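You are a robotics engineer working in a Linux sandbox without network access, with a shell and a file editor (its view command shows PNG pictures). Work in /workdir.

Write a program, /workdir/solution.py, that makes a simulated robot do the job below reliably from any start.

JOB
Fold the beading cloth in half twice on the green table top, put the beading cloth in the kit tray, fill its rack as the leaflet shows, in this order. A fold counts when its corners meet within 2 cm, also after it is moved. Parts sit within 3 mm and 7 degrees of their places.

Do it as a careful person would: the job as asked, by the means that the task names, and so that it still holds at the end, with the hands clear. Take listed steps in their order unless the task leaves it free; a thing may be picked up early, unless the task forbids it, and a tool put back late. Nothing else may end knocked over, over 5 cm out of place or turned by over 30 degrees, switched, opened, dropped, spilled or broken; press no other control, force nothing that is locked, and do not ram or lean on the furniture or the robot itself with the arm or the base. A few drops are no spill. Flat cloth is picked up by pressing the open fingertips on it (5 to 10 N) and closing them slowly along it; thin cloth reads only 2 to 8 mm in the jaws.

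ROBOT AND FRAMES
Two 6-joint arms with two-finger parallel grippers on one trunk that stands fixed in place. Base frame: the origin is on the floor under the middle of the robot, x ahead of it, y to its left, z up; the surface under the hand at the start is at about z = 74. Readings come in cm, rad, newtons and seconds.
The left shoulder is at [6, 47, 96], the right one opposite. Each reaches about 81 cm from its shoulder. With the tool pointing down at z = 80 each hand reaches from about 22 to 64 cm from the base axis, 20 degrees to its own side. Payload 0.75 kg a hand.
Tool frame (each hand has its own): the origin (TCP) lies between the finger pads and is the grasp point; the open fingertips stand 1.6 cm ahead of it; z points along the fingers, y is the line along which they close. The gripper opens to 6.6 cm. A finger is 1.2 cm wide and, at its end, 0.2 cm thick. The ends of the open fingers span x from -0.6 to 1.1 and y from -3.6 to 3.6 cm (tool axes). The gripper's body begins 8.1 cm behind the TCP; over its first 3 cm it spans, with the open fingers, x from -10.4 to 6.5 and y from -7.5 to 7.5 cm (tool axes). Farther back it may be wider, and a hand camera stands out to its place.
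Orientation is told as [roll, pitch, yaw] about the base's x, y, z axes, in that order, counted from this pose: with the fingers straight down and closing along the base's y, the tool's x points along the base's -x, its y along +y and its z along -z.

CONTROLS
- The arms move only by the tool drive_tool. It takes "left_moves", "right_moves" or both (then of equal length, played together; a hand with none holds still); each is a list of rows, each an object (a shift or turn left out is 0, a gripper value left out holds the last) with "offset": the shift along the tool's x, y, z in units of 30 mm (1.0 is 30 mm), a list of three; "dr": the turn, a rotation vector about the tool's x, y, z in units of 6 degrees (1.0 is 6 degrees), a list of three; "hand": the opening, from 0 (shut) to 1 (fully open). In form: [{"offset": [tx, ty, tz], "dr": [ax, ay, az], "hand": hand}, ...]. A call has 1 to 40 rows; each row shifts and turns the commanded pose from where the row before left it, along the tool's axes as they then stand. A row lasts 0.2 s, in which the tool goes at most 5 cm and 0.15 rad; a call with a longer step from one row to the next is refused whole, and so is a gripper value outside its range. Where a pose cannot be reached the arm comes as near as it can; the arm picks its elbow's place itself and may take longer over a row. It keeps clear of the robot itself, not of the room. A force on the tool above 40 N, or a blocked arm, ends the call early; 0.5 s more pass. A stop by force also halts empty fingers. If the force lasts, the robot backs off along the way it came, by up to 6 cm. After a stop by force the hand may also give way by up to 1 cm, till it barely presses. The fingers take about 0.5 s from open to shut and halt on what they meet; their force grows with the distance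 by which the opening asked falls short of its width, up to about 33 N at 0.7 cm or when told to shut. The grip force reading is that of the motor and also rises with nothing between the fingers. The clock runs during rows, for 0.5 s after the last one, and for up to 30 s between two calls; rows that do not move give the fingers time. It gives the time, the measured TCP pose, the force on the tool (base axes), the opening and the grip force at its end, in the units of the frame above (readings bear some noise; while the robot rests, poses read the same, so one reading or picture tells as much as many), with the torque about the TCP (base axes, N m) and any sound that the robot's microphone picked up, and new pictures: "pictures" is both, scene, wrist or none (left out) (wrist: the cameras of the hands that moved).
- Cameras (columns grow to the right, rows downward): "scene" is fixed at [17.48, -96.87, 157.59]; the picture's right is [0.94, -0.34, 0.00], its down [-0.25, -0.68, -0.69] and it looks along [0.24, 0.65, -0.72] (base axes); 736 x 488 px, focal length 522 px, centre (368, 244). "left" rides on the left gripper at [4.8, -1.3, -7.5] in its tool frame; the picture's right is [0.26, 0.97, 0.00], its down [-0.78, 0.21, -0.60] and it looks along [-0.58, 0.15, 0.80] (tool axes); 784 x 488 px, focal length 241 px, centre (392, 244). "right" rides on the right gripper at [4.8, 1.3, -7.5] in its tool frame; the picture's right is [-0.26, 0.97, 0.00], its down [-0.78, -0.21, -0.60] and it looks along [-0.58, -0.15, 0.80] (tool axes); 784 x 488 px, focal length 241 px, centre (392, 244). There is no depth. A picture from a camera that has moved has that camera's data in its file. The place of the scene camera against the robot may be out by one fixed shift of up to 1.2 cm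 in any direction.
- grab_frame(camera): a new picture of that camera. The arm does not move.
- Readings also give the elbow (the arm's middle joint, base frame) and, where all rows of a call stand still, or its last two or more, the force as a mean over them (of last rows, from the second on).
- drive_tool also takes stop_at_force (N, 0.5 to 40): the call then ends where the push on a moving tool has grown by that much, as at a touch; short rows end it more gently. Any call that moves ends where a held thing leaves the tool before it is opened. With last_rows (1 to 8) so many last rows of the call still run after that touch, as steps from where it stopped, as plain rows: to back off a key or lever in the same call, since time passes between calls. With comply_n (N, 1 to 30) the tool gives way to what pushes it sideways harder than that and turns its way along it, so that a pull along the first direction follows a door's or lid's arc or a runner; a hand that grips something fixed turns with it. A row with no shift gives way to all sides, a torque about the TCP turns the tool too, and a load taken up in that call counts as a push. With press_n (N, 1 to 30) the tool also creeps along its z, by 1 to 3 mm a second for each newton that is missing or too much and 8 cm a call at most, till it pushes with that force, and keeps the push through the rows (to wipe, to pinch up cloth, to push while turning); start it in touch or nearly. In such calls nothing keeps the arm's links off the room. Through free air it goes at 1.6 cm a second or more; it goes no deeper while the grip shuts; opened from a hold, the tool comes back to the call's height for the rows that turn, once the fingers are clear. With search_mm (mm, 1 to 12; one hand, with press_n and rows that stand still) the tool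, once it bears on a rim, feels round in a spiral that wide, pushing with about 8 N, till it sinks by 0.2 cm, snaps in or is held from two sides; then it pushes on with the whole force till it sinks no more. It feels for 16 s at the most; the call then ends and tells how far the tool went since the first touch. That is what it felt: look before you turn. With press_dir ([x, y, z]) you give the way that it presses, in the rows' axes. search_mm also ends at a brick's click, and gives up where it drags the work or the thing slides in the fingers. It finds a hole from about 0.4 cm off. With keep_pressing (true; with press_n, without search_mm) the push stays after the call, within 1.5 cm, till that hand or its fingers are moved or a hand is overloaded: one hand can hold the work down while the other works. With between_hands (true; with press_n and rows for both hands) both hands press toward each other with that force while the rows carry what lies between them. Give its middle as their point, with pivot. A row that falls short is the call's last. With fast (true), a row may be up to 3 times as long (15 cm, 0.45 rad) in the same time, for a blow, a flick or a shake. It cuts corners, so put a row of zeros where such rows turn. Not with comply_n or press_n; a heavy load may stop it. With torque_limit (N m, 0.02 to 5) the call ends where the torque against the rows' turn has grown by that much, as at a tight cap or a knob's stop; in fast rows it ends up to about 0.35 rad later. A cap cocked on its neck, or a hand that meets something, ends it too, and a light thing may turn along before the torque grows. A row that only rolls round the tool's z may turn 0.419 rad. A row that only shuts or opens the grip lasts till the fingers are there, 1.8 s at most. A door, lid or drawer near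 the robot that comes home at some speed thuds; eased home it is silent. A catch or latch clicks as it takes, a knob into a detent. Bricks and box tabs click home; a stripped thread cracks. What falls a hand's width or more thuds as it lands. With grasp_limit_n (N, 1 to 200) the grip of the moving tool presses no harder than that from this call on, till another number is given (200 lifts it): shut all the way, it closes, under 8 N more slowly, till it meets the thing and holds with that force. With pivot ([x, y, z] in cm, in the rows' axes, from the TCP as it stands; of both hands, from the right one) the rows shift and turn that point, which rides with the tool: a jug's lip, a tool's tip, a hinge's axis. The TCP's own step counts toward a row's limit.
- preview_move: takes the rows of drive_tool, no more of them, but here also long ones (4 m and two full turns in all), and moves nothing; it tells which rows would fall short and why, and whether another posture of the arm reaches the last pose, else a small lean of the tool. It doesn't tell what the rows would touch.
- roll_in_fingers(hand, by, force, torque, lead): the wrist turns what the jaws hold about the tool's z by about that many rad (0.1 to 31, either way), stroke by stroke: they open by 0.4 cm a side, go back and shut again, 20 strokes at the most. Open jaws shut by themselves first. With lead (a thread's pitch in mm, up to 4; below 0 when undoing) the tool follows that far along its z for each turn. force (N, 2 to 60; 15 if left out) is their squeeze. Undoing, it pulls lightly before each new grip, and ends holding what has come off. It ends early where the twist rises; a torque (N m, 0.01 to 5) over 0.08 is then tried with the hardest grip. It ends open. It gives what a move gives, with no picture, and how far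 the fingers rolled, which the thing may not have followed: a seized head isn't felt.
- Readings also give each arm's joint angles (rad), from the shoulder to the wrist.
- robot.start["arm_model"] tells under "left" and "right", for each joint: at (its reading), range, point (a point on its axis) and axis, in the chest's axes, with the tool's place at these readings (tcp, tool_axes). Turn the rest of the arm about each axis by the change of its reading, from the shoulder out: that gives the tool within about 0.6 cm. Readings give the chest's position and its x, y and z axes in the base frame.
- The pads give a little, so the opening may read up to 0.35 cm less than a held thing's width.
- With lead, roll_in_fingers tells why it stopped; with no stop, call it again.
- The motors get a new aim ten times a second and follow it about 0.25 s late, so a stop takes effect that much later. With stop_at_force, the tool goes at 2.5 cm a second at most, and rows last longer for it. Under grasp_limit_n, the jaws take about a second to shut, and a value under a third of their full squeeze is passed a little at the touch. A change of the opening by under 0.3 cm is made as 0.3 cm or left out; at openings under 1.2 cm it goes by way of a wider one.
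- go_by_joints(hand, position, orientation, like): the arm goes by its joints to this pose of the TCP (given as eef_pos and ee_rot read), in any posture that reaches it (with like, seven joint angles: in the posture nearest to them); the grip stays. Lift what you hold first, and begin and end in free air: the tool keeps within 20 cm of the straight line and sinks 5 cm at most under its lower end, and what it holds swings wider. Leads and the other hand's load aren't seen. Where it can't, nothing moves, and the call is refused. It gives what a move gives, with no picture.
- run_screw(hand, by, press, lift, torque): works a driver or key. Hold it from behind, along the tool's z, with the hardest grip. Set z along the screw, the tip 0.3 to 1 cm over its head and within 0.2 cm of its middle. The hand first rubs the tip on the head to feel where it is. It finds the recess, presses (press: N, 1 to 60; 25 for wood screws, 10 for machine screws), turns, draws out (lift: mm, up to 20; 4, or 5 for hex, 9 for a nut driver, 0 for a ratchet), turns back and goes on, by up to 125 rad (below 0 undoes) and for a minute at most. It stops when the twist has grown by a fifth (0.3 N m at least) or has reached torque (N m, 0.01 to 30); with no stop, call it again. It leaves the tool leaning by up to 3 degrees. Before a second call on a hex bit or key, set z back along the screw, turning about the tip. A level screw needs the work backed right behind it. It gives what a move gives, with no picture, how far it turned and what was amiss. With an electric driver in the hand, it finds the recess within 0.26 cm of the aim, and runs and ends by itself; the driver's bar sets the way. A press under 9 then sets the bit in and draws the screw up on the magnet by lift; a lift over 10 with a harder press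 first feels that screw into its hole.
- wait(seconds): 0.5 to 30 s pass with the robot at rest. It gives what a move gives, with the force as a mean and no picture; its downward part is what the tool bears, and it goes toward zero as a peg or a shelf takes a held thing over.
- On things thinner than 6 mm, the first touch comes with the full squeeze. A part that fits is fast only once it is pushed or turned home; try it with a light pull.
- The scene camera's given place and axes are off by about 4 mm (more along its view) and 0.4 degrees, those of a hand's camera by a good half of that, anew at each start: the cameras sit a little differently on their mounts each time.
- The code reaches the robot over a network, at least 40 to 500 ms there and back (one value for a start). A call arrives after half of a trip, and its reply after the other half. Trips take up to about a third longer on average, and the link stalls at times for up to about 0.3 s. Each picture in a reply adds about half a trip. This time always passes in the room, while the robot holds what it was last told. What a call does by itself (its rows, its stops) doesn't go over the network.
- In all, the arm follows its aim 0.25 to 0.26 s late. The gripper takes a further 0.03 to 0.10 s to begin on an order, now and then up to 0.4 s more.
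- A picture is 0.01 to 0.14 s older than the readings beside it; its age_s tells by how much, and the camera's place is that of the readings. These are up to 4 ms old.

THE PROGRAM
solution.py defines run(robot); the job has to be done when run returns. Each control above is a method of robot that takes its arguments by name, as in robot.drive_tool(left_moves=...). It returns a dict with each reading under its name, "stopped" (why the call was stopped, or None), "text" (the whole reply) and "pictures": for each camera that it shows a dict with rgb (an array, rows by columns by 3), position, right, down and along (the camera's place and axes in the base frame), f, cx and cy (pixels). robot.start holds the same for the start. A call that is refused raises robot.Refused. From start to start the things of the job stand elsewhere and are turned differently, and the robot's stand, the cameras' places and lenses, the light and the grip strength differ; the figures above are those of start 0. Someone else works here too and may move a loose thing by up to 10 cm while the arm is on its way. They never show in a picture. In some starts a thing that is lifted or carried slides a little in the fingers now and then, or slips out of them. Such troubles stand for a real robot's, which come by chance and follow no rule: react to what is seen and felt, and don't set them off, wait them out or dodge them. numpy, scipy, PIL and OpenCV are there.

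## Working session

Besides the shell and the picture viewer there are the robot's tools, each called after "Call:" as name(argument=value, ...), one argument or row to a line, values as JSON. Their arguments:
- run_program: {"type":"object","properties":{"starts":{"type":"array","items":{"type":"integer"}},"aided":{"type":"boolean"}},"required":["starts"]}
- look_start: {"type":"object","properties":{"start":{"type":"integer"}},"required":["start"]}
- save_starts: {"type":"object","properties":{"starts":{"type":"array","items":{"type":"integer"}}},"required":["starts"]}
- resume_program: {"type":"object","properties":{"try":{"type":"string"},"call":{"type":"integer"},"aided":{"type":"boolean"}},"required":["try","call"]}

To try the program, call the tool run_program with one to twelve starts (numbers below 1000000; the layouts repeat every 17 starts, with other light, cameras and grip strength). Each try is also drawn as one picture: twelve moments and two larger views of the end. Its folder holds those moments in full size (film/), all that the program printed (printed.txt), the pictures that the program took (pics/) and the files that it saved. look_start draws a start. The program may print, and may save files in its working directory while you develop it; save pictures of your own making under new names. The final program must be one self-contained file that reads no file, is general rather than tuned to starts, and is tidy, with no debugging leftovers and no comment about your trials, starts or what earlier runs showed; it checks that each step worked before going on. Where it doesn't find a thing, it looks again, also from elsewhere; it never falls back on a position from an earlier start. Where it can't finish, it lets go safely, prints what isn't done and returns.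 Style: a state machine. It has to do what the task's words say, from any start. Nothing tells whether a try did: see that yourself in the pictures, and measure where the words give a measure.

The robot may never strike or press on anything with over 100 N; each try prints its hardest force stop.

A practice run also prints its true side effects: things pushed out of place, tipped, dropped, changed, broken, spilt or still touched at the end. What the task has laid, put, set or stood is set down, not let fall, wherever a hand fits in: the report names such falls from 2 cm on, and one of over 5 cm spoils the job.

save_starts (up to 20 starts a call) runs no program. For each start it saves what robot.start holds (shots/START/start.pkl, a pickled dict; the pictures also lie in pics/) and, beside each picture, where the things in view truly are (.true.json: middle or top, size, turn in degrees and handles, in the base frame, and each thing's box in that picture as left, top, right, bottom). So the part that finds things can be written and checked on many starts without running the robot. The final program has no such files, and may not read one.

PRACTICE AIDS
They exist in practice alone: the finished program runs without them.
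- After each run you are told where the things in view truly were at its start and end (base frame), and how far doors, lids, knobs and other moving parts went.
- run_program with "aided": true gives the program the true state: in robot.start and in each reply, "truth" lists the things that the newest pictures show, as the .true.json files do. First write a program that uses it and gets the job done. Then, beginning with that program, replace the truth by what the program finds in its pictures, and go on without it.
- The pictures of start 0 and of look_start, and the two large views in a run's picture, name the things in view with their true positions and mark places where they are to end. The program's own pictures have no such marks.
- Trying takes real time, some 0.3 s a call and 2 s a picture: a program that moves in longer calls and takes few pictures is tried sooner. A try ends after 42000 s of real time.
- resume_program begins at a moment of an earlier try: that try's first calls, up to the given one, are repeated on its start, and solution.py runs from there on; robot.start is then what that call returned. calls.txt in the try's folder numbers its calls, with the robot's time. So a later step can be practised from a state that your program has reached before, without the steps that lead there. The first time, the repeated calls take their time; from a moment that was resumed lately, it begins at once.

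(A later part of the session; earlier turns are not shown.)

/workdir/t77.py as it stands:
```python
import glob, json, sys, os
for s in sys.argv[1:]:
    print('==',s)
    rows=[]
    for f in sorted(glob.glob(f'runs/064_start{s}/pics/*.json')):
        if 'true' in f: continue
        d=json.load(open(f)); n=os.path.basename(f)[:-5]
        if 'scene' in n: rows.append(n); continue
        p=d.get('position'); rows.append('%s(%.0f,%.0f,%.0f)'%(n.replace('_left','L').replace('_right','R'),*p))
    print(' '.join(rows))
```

View /workdir/v/e64a.png

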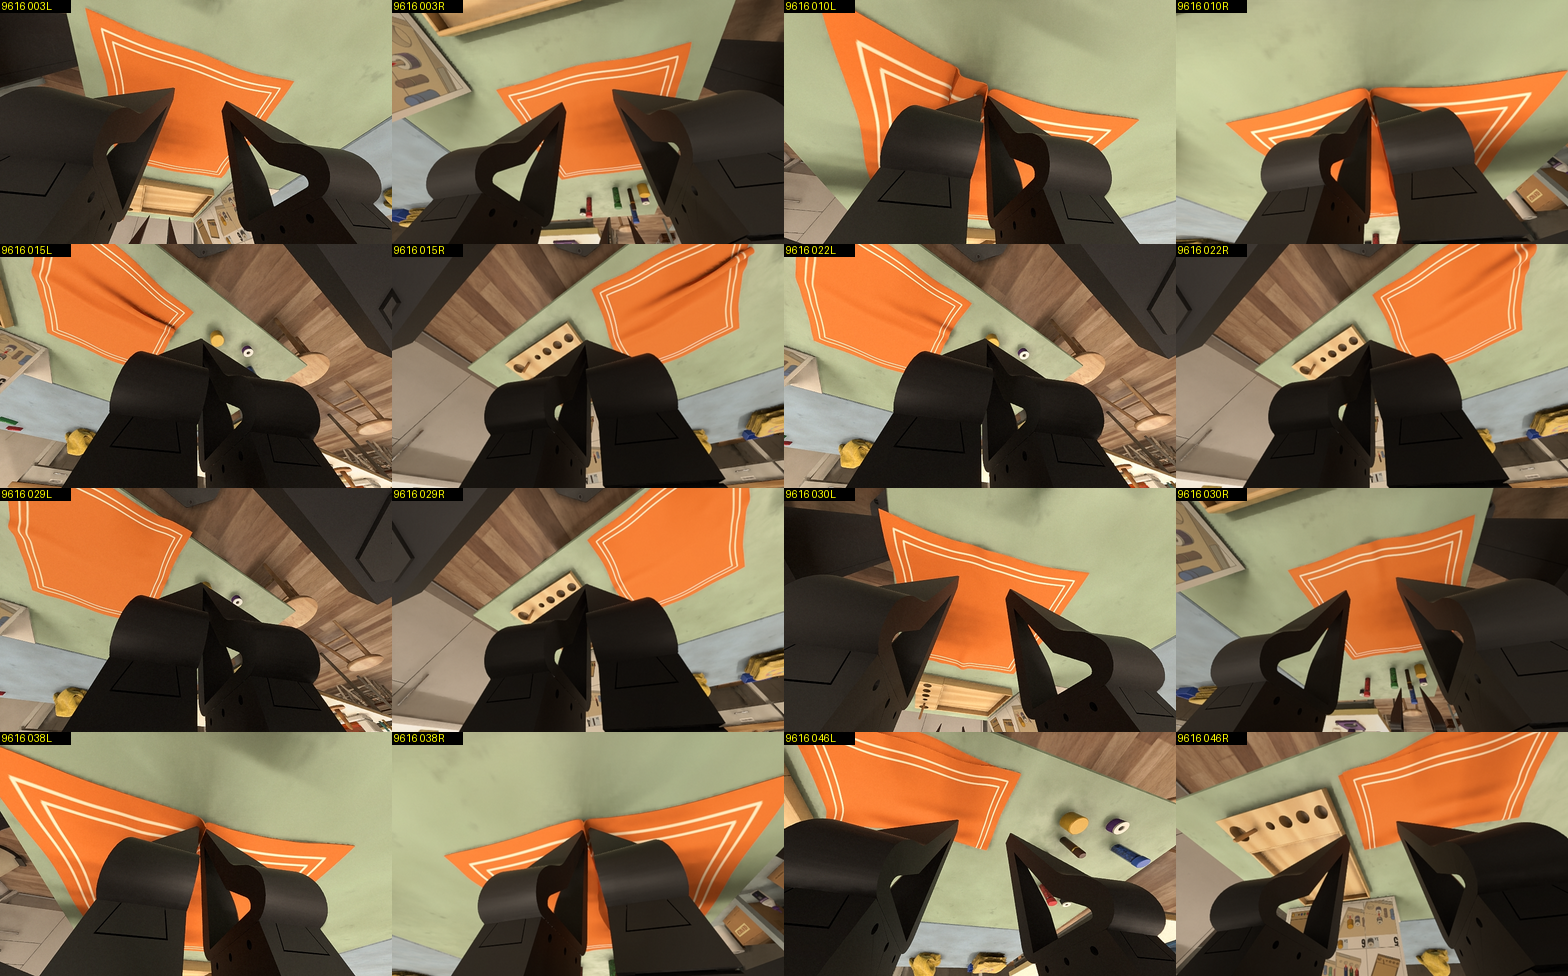

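View /workdir/v/e64b.png

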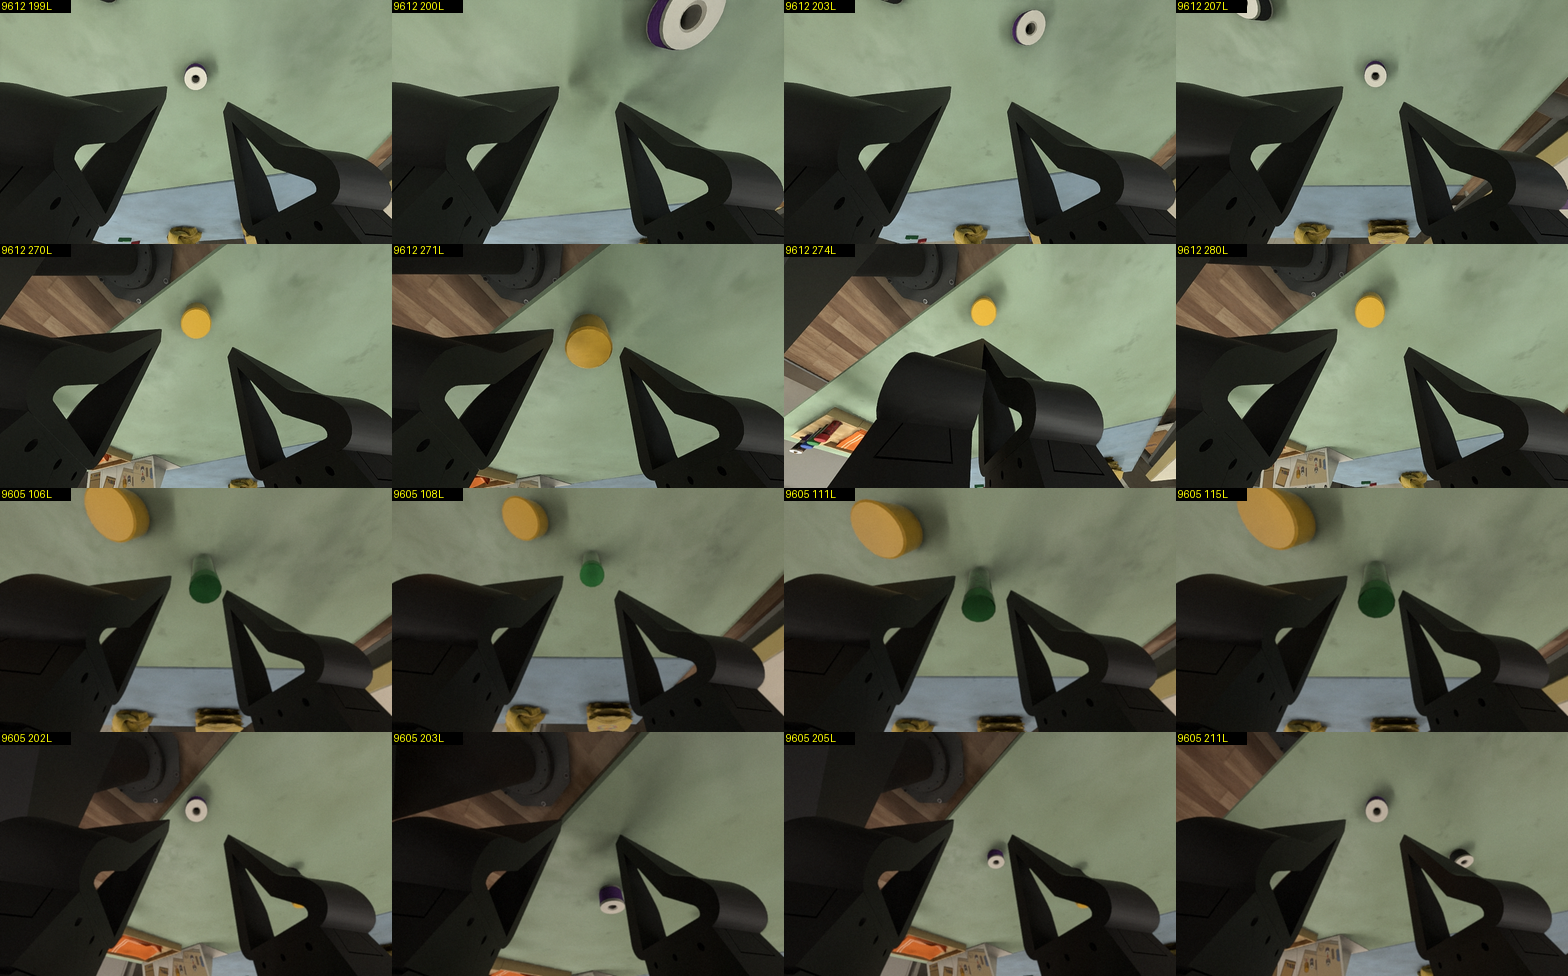

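```bash
cd /workdir; python3 t77.py 9601 9602 9603 9604 9609 9611 9615 | sed -E 's/\(([0-9-]+),([0-9-]+),([0-9-]+)\)/:\1,\2,\3/g'
```

```text
== 9601
000L:33,29,110 000R:30,-0,107 000_scene 001L:33,29,110 001R:30,-0,107 001_scene 002L:28,20,104 002R:23,-26,104 003L:43,28,95 003R:46,-11,94 011L:43,29,83 011R:47,-10,83 019L:29,13,99 019R:29,-5,99 031R:33,-11,95 032R:33,-2,91 039R:31,-1,100 046R:31,7,99 062R:44,-26,101 064L:25,29,105 064R:26,-28,104 066L:57,33,92 068L:57,33,91 069L:57,33,91 070L:58,32,87 075L:30,4,89 080L:30,4,91 082L:26,27,103 082R:32,-3,92 084R:31,-3,91 085R:31,-3,92 086R:31,-3,87 089R:34,-20,95 090R:32,-20,91 091R:32,-20,90 092R:32,-20,90 094R:32,-20,90 098R:32,-21,92 101L:32,34,92 101R:26,-28,103 102L:32,34,91 103L:32,34,92 105L:32,34,87 108L:31,3,89 114L:30,4,92 116L:26,27,103 116R:31,-3,91 117R:31,-3,91 119R:31,-3,91 120R:31,-3,87 123R:34,-24,96 124R:32,-24,90 126R:32,-24,90 130R:32,-24,93 132L:24,40,91 132R:26,-28,103 134L:24,40,91 135L:24,40,87 138L:30,3,90 144L:30,3,92 146L:26,27,103 146R:31,-3,92 147R:31,-3,91 149R:31,-3,91 150R:31,-3,87 153R:34,-28,96 154R:32,-28,90 155R:32,-28,90 160R:32,-28,92 162L:31,42,92 162R:26,-28,103 163L:30,43,91 164L:31,42,87 168L:30,3,90 173L:30,3,92 175L:26,27,103 175R:31,-3,91 177R:31,-3,91 178R:31,-3,91 179R:31,-3,88 182R:34,-31,96 183R:32,-32,90 184R:32,-32,90 186R:32,-32,90 191R:32,-32,93 193L:39,38,91 193R:26,-28,103 194L:38,39,91 196L:38,39,91 197L:38,39,84 200L:30,3,86 205L:30,3,92 208L:26,27,103 208R:31,-3,91 209R:31,-3,91 210R:31,-3,91 211R:31,-2,84 213R:31,-3,92 214R:31,-3,84 217R:34,-36,92 219R:32,-36,91 220R:32,-36,91 221R:32,-36,91 222R:32,-36,91 227R:32,-36,93 230L:25,35,92 230R:26,-28,103 231L:25,35,91 232L:25,35,91 233L:25,35,84 236L:30,3,86 242L:30,4,92 244L:26,27,103 244R:31,-3,91 245R:31,-3,91 246R:31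,-3,91 247R:31,-3,84 250R:34,-35,92 251R:32,-35,91 252R:32,-35,91 258R:32,-36,93 260L:54,38,91 260R:26,-28,103 261L:54,39,91 262L:54,39,92 263L:54,39,85 266L:30,3,88 272L:30,4,92 274L:26,27,104 274R:32,-3,91 275R:31,-3,91 276R:31,-3,91 277R:31,-3,86 280R:34,-39,94 282R:32,-40,88 283R:32,-40,88 287R:31,-40,93 288R:29,-25,97
== 9602
000L:35,24,110 000R:30,-7,109 000_scene 001L:35,24,110 001R:30,-7,109 001_scene 002L:28,20,103 002R:23,-25,103 003L:41,22,95 003R:44,-15,95 010L:41,23,83 010R:45,-15,83 017L:29,9,99 017R:29,-10,99 028R:35,-14,95 029R:33,-6,91 036R:31,-3,100 043R:31,3,100 059R:44,-31,100 061L:26,29,105 061R:26,-27,103 063L:46,29,93 065L:46,29,92 066L:46,29,91 067L:46,29,87 071L:31,3,90 077L:31,4,92 079L:26,28,103 079R:30,-4,91 081R:30,-3,92 082R:30,-3,91 083R:31,-3,87 086R:34,-25,95 087R:32,-24,90 088R:32,-25,90 093R:32,-25,93 095L:25,44,92 095R:26,-27,103 097L:25,44,92 098L:25,44,87 101L:31,3,89 107L:31,4,92 110L:26,28,103 110R:31,-3,91 111R:30,-3,91 112R:31,-3,91 113R:31,-3,88 117R:34,-29,96 118R:32,-29,90 119R:32,-29,90 124R:32,-29,92 126L:30,40,92 126R:26,-27,103 127L:30,40,92 129L:30,40,87 132L:31,3,90 138L:31,4,92 140L:26,27,103 140R:31,-3,91 141R:30,-2,91 142R:31,-3,91 143R:31,-3,87 147R:34,-33,96 148R:32,-33,90 149R:32,-33,90 154R:31,-33,93 156L:28,26,92 156R:26,-28,103 157L:28,26,92 158L:28,26,87 162L:31,3,90 167L:30,4,92 169L:26,28,103 169R:31,-3,91 171R:30,-3,91 172R:31,-3,91 173R:31,-3,87 175R:34,-37,96 176R:32,-36,90 177R:32,-37,90 178R:32,-36,90 180R:32,-37,90 184R:31,-37,93 186L:40,42,92 186R:26,-28,103 187L:40,43,92 189L:40,43,84 192L:30,4,86 197L:30,4,91 200L:26,27,103 200R:31,-3,91 201R:30,-2,91 202R:30,-3,91 203R:30,-3,84 205R:34,-40,92 206R:32,-40,92 213R:32,-40,93 215L:46,37,92 215R:26,-28,103 216L:46,38,92 217L:46,38,92 218L:46,38,83 222L:30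,3,86 226L:31,4,92 228L:26,27,103 228R:31,-3,91 229R:30,-2,91 230R:30,-2,91 232R:30,-2,84 234R:34,-40,92 235R:32,-40,92 236R:32,-40,92 237R:32,-40,92 238R:32,-40,92 244R:31,-40,93 246L:33,29,91 246R:26,-28,103 247L:34,30,92 248L:33,30,91 249L:33,30,85 252L:31,4,88 258L:30,4,91 260L:26,27,103 260R:31,-3,91 261R:30,-3,91 262R:31,-3,91 263R:31,-3,86 266R:34,-44,94 267R:32,-44,88 273R:31,-45,93 274R:29,-30,97
== 9603
000L:35,27,114 000R:28,-11,111 000_scene 001L:35,27,114 001R:28,-11,111 001_scene 002L:28,20,104 002R:23,-26,103 003L:43,14,95 003R:46,-24,95 010L:42,14,83 010R:47,-24,83 018L:30,5,101 018R:29,-14,99 029R:33,-15,95 030R:32,-6,91 037R:31,-3,100 044R:31,1,101 060R:44,-36,100 062L:25,29,105 062R:26,-28,103 064L:46,28,92 066L:46,28,92 067L:46,28,92 068L:46,28,87 072L:30,3,90 078L:30,4,92 080L:26,28,103 080R:31,-4,91 082R:30,-3,91 083R:31,-3,91 084R:31,-3,87 087R:35,-30,96 088R:32,-30,90 089R:32,-30,90 094R:32,-30,93 096L:25,39,92 096R:26,-28,103 098L:25,39,92 099L:25,39,87 102L:30,3,90 108L:30,3,92 111L:26,28,103 111R:31,-3,91 112R:30,-3,91 113R:30,-3,92 114R:31,-3,87 117R:34,-34,96 118R:33,-34,90 119R:32,-34,90 124R:32,-34,93 126L:52,25,91 126R:26,-28,102 127L:52,26,91 129L:52,25,92 130L:52,25,87 133L:30,3,90 139L:30,3,92 141L:26,28,103 141R:31,-4,91 142R:30,-3,91 144R:31,-4,91 145R:31,-4,88 148R:34,-38,96 149R:32,-38,90 155R:32,-38,93 157L:41,24,91 157R:26,-28,103 158L:42,24,92 159L:41,24,92 161L:41,24,87 164L:30,3,90 170L:30,3,92 172L:26,28,103 172R:31,-3,91 173R:30,-3,91 174R:31,-4,92 175R:31,-4,88 178R:35,-42,95 180R:32,-41,90 187R:32,-41,93 189L:55,32,91 189R:26,-28,103 190L:56,33,91 191L:56,32,92 192L:56,32,84 197L:31,3,87 202L:30,3,92 204L:26,28,103 204R:31,-3,91 206R:30,-4,91 207R:31,-3,92 208R:31,-3,84 210R:34,-45,93 211R:32,-45,92 212R:32,-45,92 213R:32,-45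,92 220R:32,-45,93 222L:45,36,91 222R:26,-28,103 223L:45,37,92 224L:45,36,92 225L:45,36,84 229L:30,3,87 234L:30,3,92 236L:26,28,103 236R:31,-3,91 237R:30,-3,91 238R:31,-4,91 240R:31,-3,84 243R:34,-45,92 244R:32,-45,92 249R:32,-45,93 251L:35,41,92 251R:26,-28,103 253L:35,42,92 254L:35,41,92 255L:35,41,86 258L:30,3,88 263L:30,3,92 265L:26,28,103 265R:31,-3,91 267R:30,-3,91 268R:31,-4,92 269R:31,-4,86 272R:34,-49,94 273R:32,-49,88 274R:32,-49,88 279R:31,-49,93 281R:29,-34,97
== 9604
000L:38,32,110 000R:24,-3,113 000_scene 001L:38,32,110 001R:24,-3,113 001_scene 002L:28,20,104 002R:23,-26,103 003L:39,24,95 003R:38,-13,95 010L:38,25,83 010R:39,-13,83 018L:29,9,99 018R:29,-10,99 029R:33,-15,95 030R:32,-6,91 037R:30,-4,100 044R:31,4,100 061R:39,-31,100 062L:25,29,105 062R:26,-28,103 065L:27,26,92 066L:27,26,91 067L:27,26,87 071L:31,3,90 076L:31,3,92 078L:26,27,103 078R:31,-3,91 080R:30,-2,91 081R:31,-3,91 082R:31,-3,87 085R:29,-24,96 086R:27,-24,90 087R:27,-24,90 092R:27,-25,93 094L:28,42,92 094R:26,-28,103 096L:28,42,91 097L:28,42,92 098L:28,42,87 101L:31,4,89 107L:31,4,91 110L:26,27,103 110R:31,-3,91 111R:30,-2,91 112R:31,-3,91 113R:31,-3,87 116R:29,-28,96 117R:27,-28,90 118R:27,-28,90 123R:27,-29,93 125L:24,33,92 125R:26,-28,103 126L:24,34,92 128L:24,33,87 131L:31,3,89 137L:30,4,92 139L:26,27,103 139R:31,-3,91 140R:30,-2,91 141R:31,-3,91 143R:31,-3,87 146R:29,-32,96 147R:27,-32,90 148R:27,-32,90 149R:27,-32,90 151R:27,-32,90 155R:27,-33,93 157L:21,37,92 157R:26,-28,103 159L:22,38,92 160L:21,37,87 163L:31,4,89 169L:31,4,92 171L:26,27,103 171R:31,-3,91 172R:30,-2,91 173R:31,-3,91 174R:31,-2,88 178R:29,-36,96 179R:27,-36,90 180R:27,-36,90 181R:27,-36,90 182R:27,-36,90 188R:27,-36,93 190L:42,30,91 190R:26,-28,103 191L:42,30,91 192L:42,30,91 193L:42,30,84 197L:31,3,86 202L:30,4,91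 204L:26,27,103 204R:31,-3,91 206R:30,-2,91 207R:30,-3,91 208R:31,-2,84 210R:30,-3,92 211R:30,-3,91 212R:30,-3,84 214R:29,-40,93 216R:27,-40,92 222R:27,-41,93 224L:44,46,92 224R:26,-28,103 226L:44,47,92 227L:44,46,92 228L:44,46,84 231L:31,4,86 236L:30,4,92 239L:26,27,103 239R:31,-3,91 240R:30,-2,91 241R:30,-3,91 242R:31,-2,84 244R:31,-3,92 245R:31,-3,84 247R:29,-40,93 248R:27,-40,92 254R:27,-40,93 256L:33,48,92 256R:26,-28,103 257L:33,49,92 258L:33,48,92 259L:33,48,86 263L:31,4,88 268L:31,4,91 270L:26,27,103 270R:31,-3,91 271R:30,-2,91 272R:31,-2,91 273R:31,-2,85 276R:29,-44,94 277R:27,-44,88 278R:27,-44,88 283R:27,-44,93 284R:24,-29,97
== 9609
000L:31,28,111 000R:30,-6,111 000_scene 001L:31,28,111 001R:30,-6,111 001_scene 002L:28,20,104 002R:23,-26,103 003L:43,18,95 003R:44,-19,95 010L:42,18,83 010R:45,-20,83 018L:29,5,99 018R:29,-14,99 030R:33,-15,95 031R:32,-7,91 038R:30,-4,100 045R:31,0,100 062R:45,-36,100 063L:26,29,105 063R:26,-28,103 066L:28,48,92 067L:28,48,92 069L:28,48,87 072L:30,3,90 077L:30,3,92 080L:27,27,104 080R:31,-4,91 081R:31,-3,91 083R:31,-3,91 084R:31,-4,87 086R:35,-30,96 088R:33,-30,90 089R:33,-30,90 095R:33,-30,93 097L:30,27,92 097R:26,-28,102 099L:29,27,92 100L:29,27,87 103L:30,3,90 109L:30,3,92 112L:27,27,103 112R:31,-4,91 113R:31,-3,91 114R:31,-4,91 115R:31,-4,87 119R:35,-34,96 120R:33,-34,90 121R:33,-34,90 122R:33,-34,90 124R:33,-34,90 128R:33,-34,93 130L:33,38,91 130R:26,-28,103 132L:32,38,92 133L:32,38,92 134L:32,38,87 137L:30,3,90 143L:30,3,92 145L:27,27,103 145R:31,-3,91 147R:31,-4,91 148R:31,-4,91 149R:31,-4,87 152R:35,-38,96 153R:33,-38,90 159R:33,-38,93 161L:42,20,91 161R:26,-29,103 163L:43,20,92 164L:43,20,91 165L:42,20,87 168L:30,3,90 174L:30,3,92 176L:27,27,103 176R:32,-3,91 177R:31,-3,91 178R:31,-4,91 179R:31,-4,87 181R:35,-41,96 183R:33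,-41,91 184R:33,-41,90 185R:33,-41,91 186R:33,-41,91 190R:32,-42,93 192L:33,46,92 192R:26,-28,103 194L:33,47,92 195L:33,46,92 196L:33,46,84 199L:30,3,86 205L:30,3,92 207L:27,27,103 207R:32,-4,91 208R:31,-3,91 209R:31,-4,91 210R:31,-4,84 213R:35,-45,92 215R:33,-45,92 216R:33,-45,92 217R:33,-45,91 218R:33,-45,92 225R:32,-45,93 227L:38,24,91 227R:26,-28,103 228L:39,25,92 229L:38,25,92 230L:38,24,84 233L:30,2,86 239L:30,3,91 241L:27,27,103 241R:31,-3,91 242R:30,-4,91 243R:31,-4,91 244R:31,-4,84 247R:35,-45,93 249R:33,-45,92 250R:33,-45,92 251R:33,-45,92 252R:33,-45,92 257R:32,-45,93 259L:52,24,91 259R:26,-29,103 260L:52,24,92 262L:52,24,91 263L:52,24,86 267L:30,3,88 272L:30,3,92 274L:27,27,103 274R:32,-3,91 275R:30,-4,91 277R:31,-4,91 278R:31,-4,86 281R:35,-49,94 282R:33,-49,89 283R:33,-49,89 288R:32,-50,93 289R:29,-35,97
== 9611
000L:32,28,114 000R:23,-5,113 000_scene 001L:32,28,114 001R:23,-5,113 001_scene 002L:28,20,104 002R:23,-25,103 003L:47,19,95 003R:48,-18,95 010L:46,20,83 010R:49,-19,83 018L:34,8,101 018R:34,-10,100 029R:38,-14,95 030R:37,-6,90 037R:36,-4,99 044R:35,2,99 061R:49,-30,101 062L:26,29,105 062R:26,-28,103 065L:56,36,92 066L:56,36,92 068L:56,36,92 069L:56,36,87 072L:33,3,90 077L:33,3,91 080L:26,27,104 080R:33,-4,91 081R:33,-3,91 083R:33,-3,91 084R:33,-3,87 086R:39,-24,95 088R:37,-25,90 089R:37,-25,90 095R:37,-25,92 097L:28,34,92 097R:26,-27,103 099L:28,34,91 100L:28,34,87 103L:32,3,90 109L:32,3,91 112L:26,27,103 112R:33,-3,91 113R:32,-3,91 114R:33,-3,91 115R:33,-3,87 119R:39,-29,96 120R:37,-28,90 121R:37,-29,90 127R:37,-29,92 129L:37,49,91 129R:27,-27,103 130L:37,50,92 132L:37,49,92 133L:37,49,87 136L:33,3,90 142L:32,3,92 144L:27,27,103 144R:33,-3,91 146R:32,-3,91 147R:33,-3,91 148R:33,-3,87 151R:39,-32,96 152R:37,-32,90 154R:37,-33,90 159R:37,-33,92 161L:33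,35,91 161R:27,-28,103 163L:33,35,92 164L:33,35,87 167L:32,3,90 172L:32,3,92 174L:26,27,103 174R:33,-3,91 175R:32,-3,91 176R:33,-3,91 177R:33,-3,88 180R:39,-36,96 182R:37,-37,90 183R:37,-37,90 187R:37,-37,93 189L:52,42,91 189R:26,-28,103 191L:52,43,92 192L:52,43,91 193L:52,43,84 196L:33,3,87 202L:32,4,92 204L:26,27,103 204R:33,-3,91 205R:32,-3,90 206R:33,-3,91 207R:33,-3,84 209R:39,-40,93 211R:37,-40,92 216R:37,-40,93 218L:48,28,92 218R:26,-28,103 219L:48,29,92 221L:48,28,91 222L:48,28,84 225L:33,3,87 230L:32,4,92 232L:26,27,103 232R:33,-3,91 234R:33,-3,91 235R:33,-3,91 236R:33,-3,84 238R:39,-40,93 239R:37,-40,92 240R:37,-40,92 246R:37,-40,93 248L:30,39,92 248R:26,-28,103 250L:32,35,91 251L:33,34,92 252L:33,34,86 255L:32,3,88 261L:32,3,92 263L:26,27,103 263R:33,-3,91 264R:32,-3,90 265R:32,-3,91 266R:33,-3,86 268R:33,-3,92 269R:33,-3,92 270R:32,-3,85 272R:39,-45,94 274R:37,-45,89 278R:37,-45,92 279R:34,-29,97
== 9615
000L:43,35,108 000R:30,-7,106 000_scene 001L:43,35,108 001R:30,-7,106 001_scene 002L:28,20,103 002R:23,-26,103 003L:49,28,96 003R:50,-12,92 005L:48,28,95 005R:52,-13,92 013L:48,28,83 013R:53,-12,81 020L:35,14,101 020R:34,-6,99 031R:38,-11,95 032R:37,-2,90 039R:37,-2,99 046R:36,5,98 063R:49,-26,102 064L:26,29,105 064R:26,-28,103 067L:39,35,92 068L:39,36,91 069L:39,35,91 071L:39,35,87 074L:33,3,90 081L:32,3,91 083L:26,28,103 083R:33,-3,92 084R:33,-3,91 086R:33,-3,91 087R:33,-3,87 089R:40,-20,95 091R:37,-20,91 092R:37,-20,90 097R:37,-20,92 099L:37,29,91 099R:26,-28,103 100L:37,30,91 102L:37,29,91 103L:37,29,87 106L:32,3,89 111L:32,3,91 113L:26,27,103 113R:33,-3,91 115R:32,-3,91 116R:33,-3,91 117R:33,-3,88 120R:40,-24,95 122R:37,-24,91 123R:37,-24,91 127R:37,-24,93 130L:52,31,91 130R:26,-28,103 131L:52,32,91 132L:52,31,92 133L:52,31,87 137L:32,3,90 142L:32,3,91 145L:26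,27,103 145R:33,-3,91 146R:32,-3,91 147R:33,-3,91 148R:33,-3,88 152R:40,-28,96 153R:37,-28,90 154R:37,-28,90 155R:37,-28,90 160R:37,-28,93 162L:29,36,91 162R:26,-28,103 163L:29,37,91 164L:28,36,87 167L:32,3,89 173L:32,3,91 175L:26,27,103 175R:33,-3,92 176R:32,-3,90 178R:33,-4,91 179R:33,-3,88 182R:40,-31,96 183R:37,-32,90 184R:37,-32,90 189R:37,-32,93 191L:30,28,92 191R:27,-28,103 192L:31,29,91 193L:30,29,84 196L:32,3,86 202L:32,3,91 204L:26,27,103 204R:33,-3,91 205R:32,-3,91 206R:33,-3,91 207R:33,-3,84 211R:40,-35,92 212R:37,-35,91 213R:37,-35,92 219R:37,-36,93 221L:56,53,91 221R:26,-28,103 222L:55,54,91 223L:55,53,91 224L:55,53,84 228L:32,3,86 233L:32,3,91 235L:26,27,103 235R:33,-3,91 236R:32,-3,91 237R:33,-3,91 238R:33,-3,84 241R:40,-35,92 243R:37,-35,91 244R:37,-35,91 249R:37,-36,93 251L:32,44,91 251R:26,-28,103 252L:32,44,91 253L:32,44,85 257L:32,3,87 262L:32,3,91 264L:26,27,103 264R:33,-3,91 265R:33,-3,91 266R:33,-3,91 268R:33,-3,85 270R:39,-39,94 271R:38,-39,89 272R:37,-40,89 273R:37,-40,89 279R:37,-40,93 281R:34,-25,97
```

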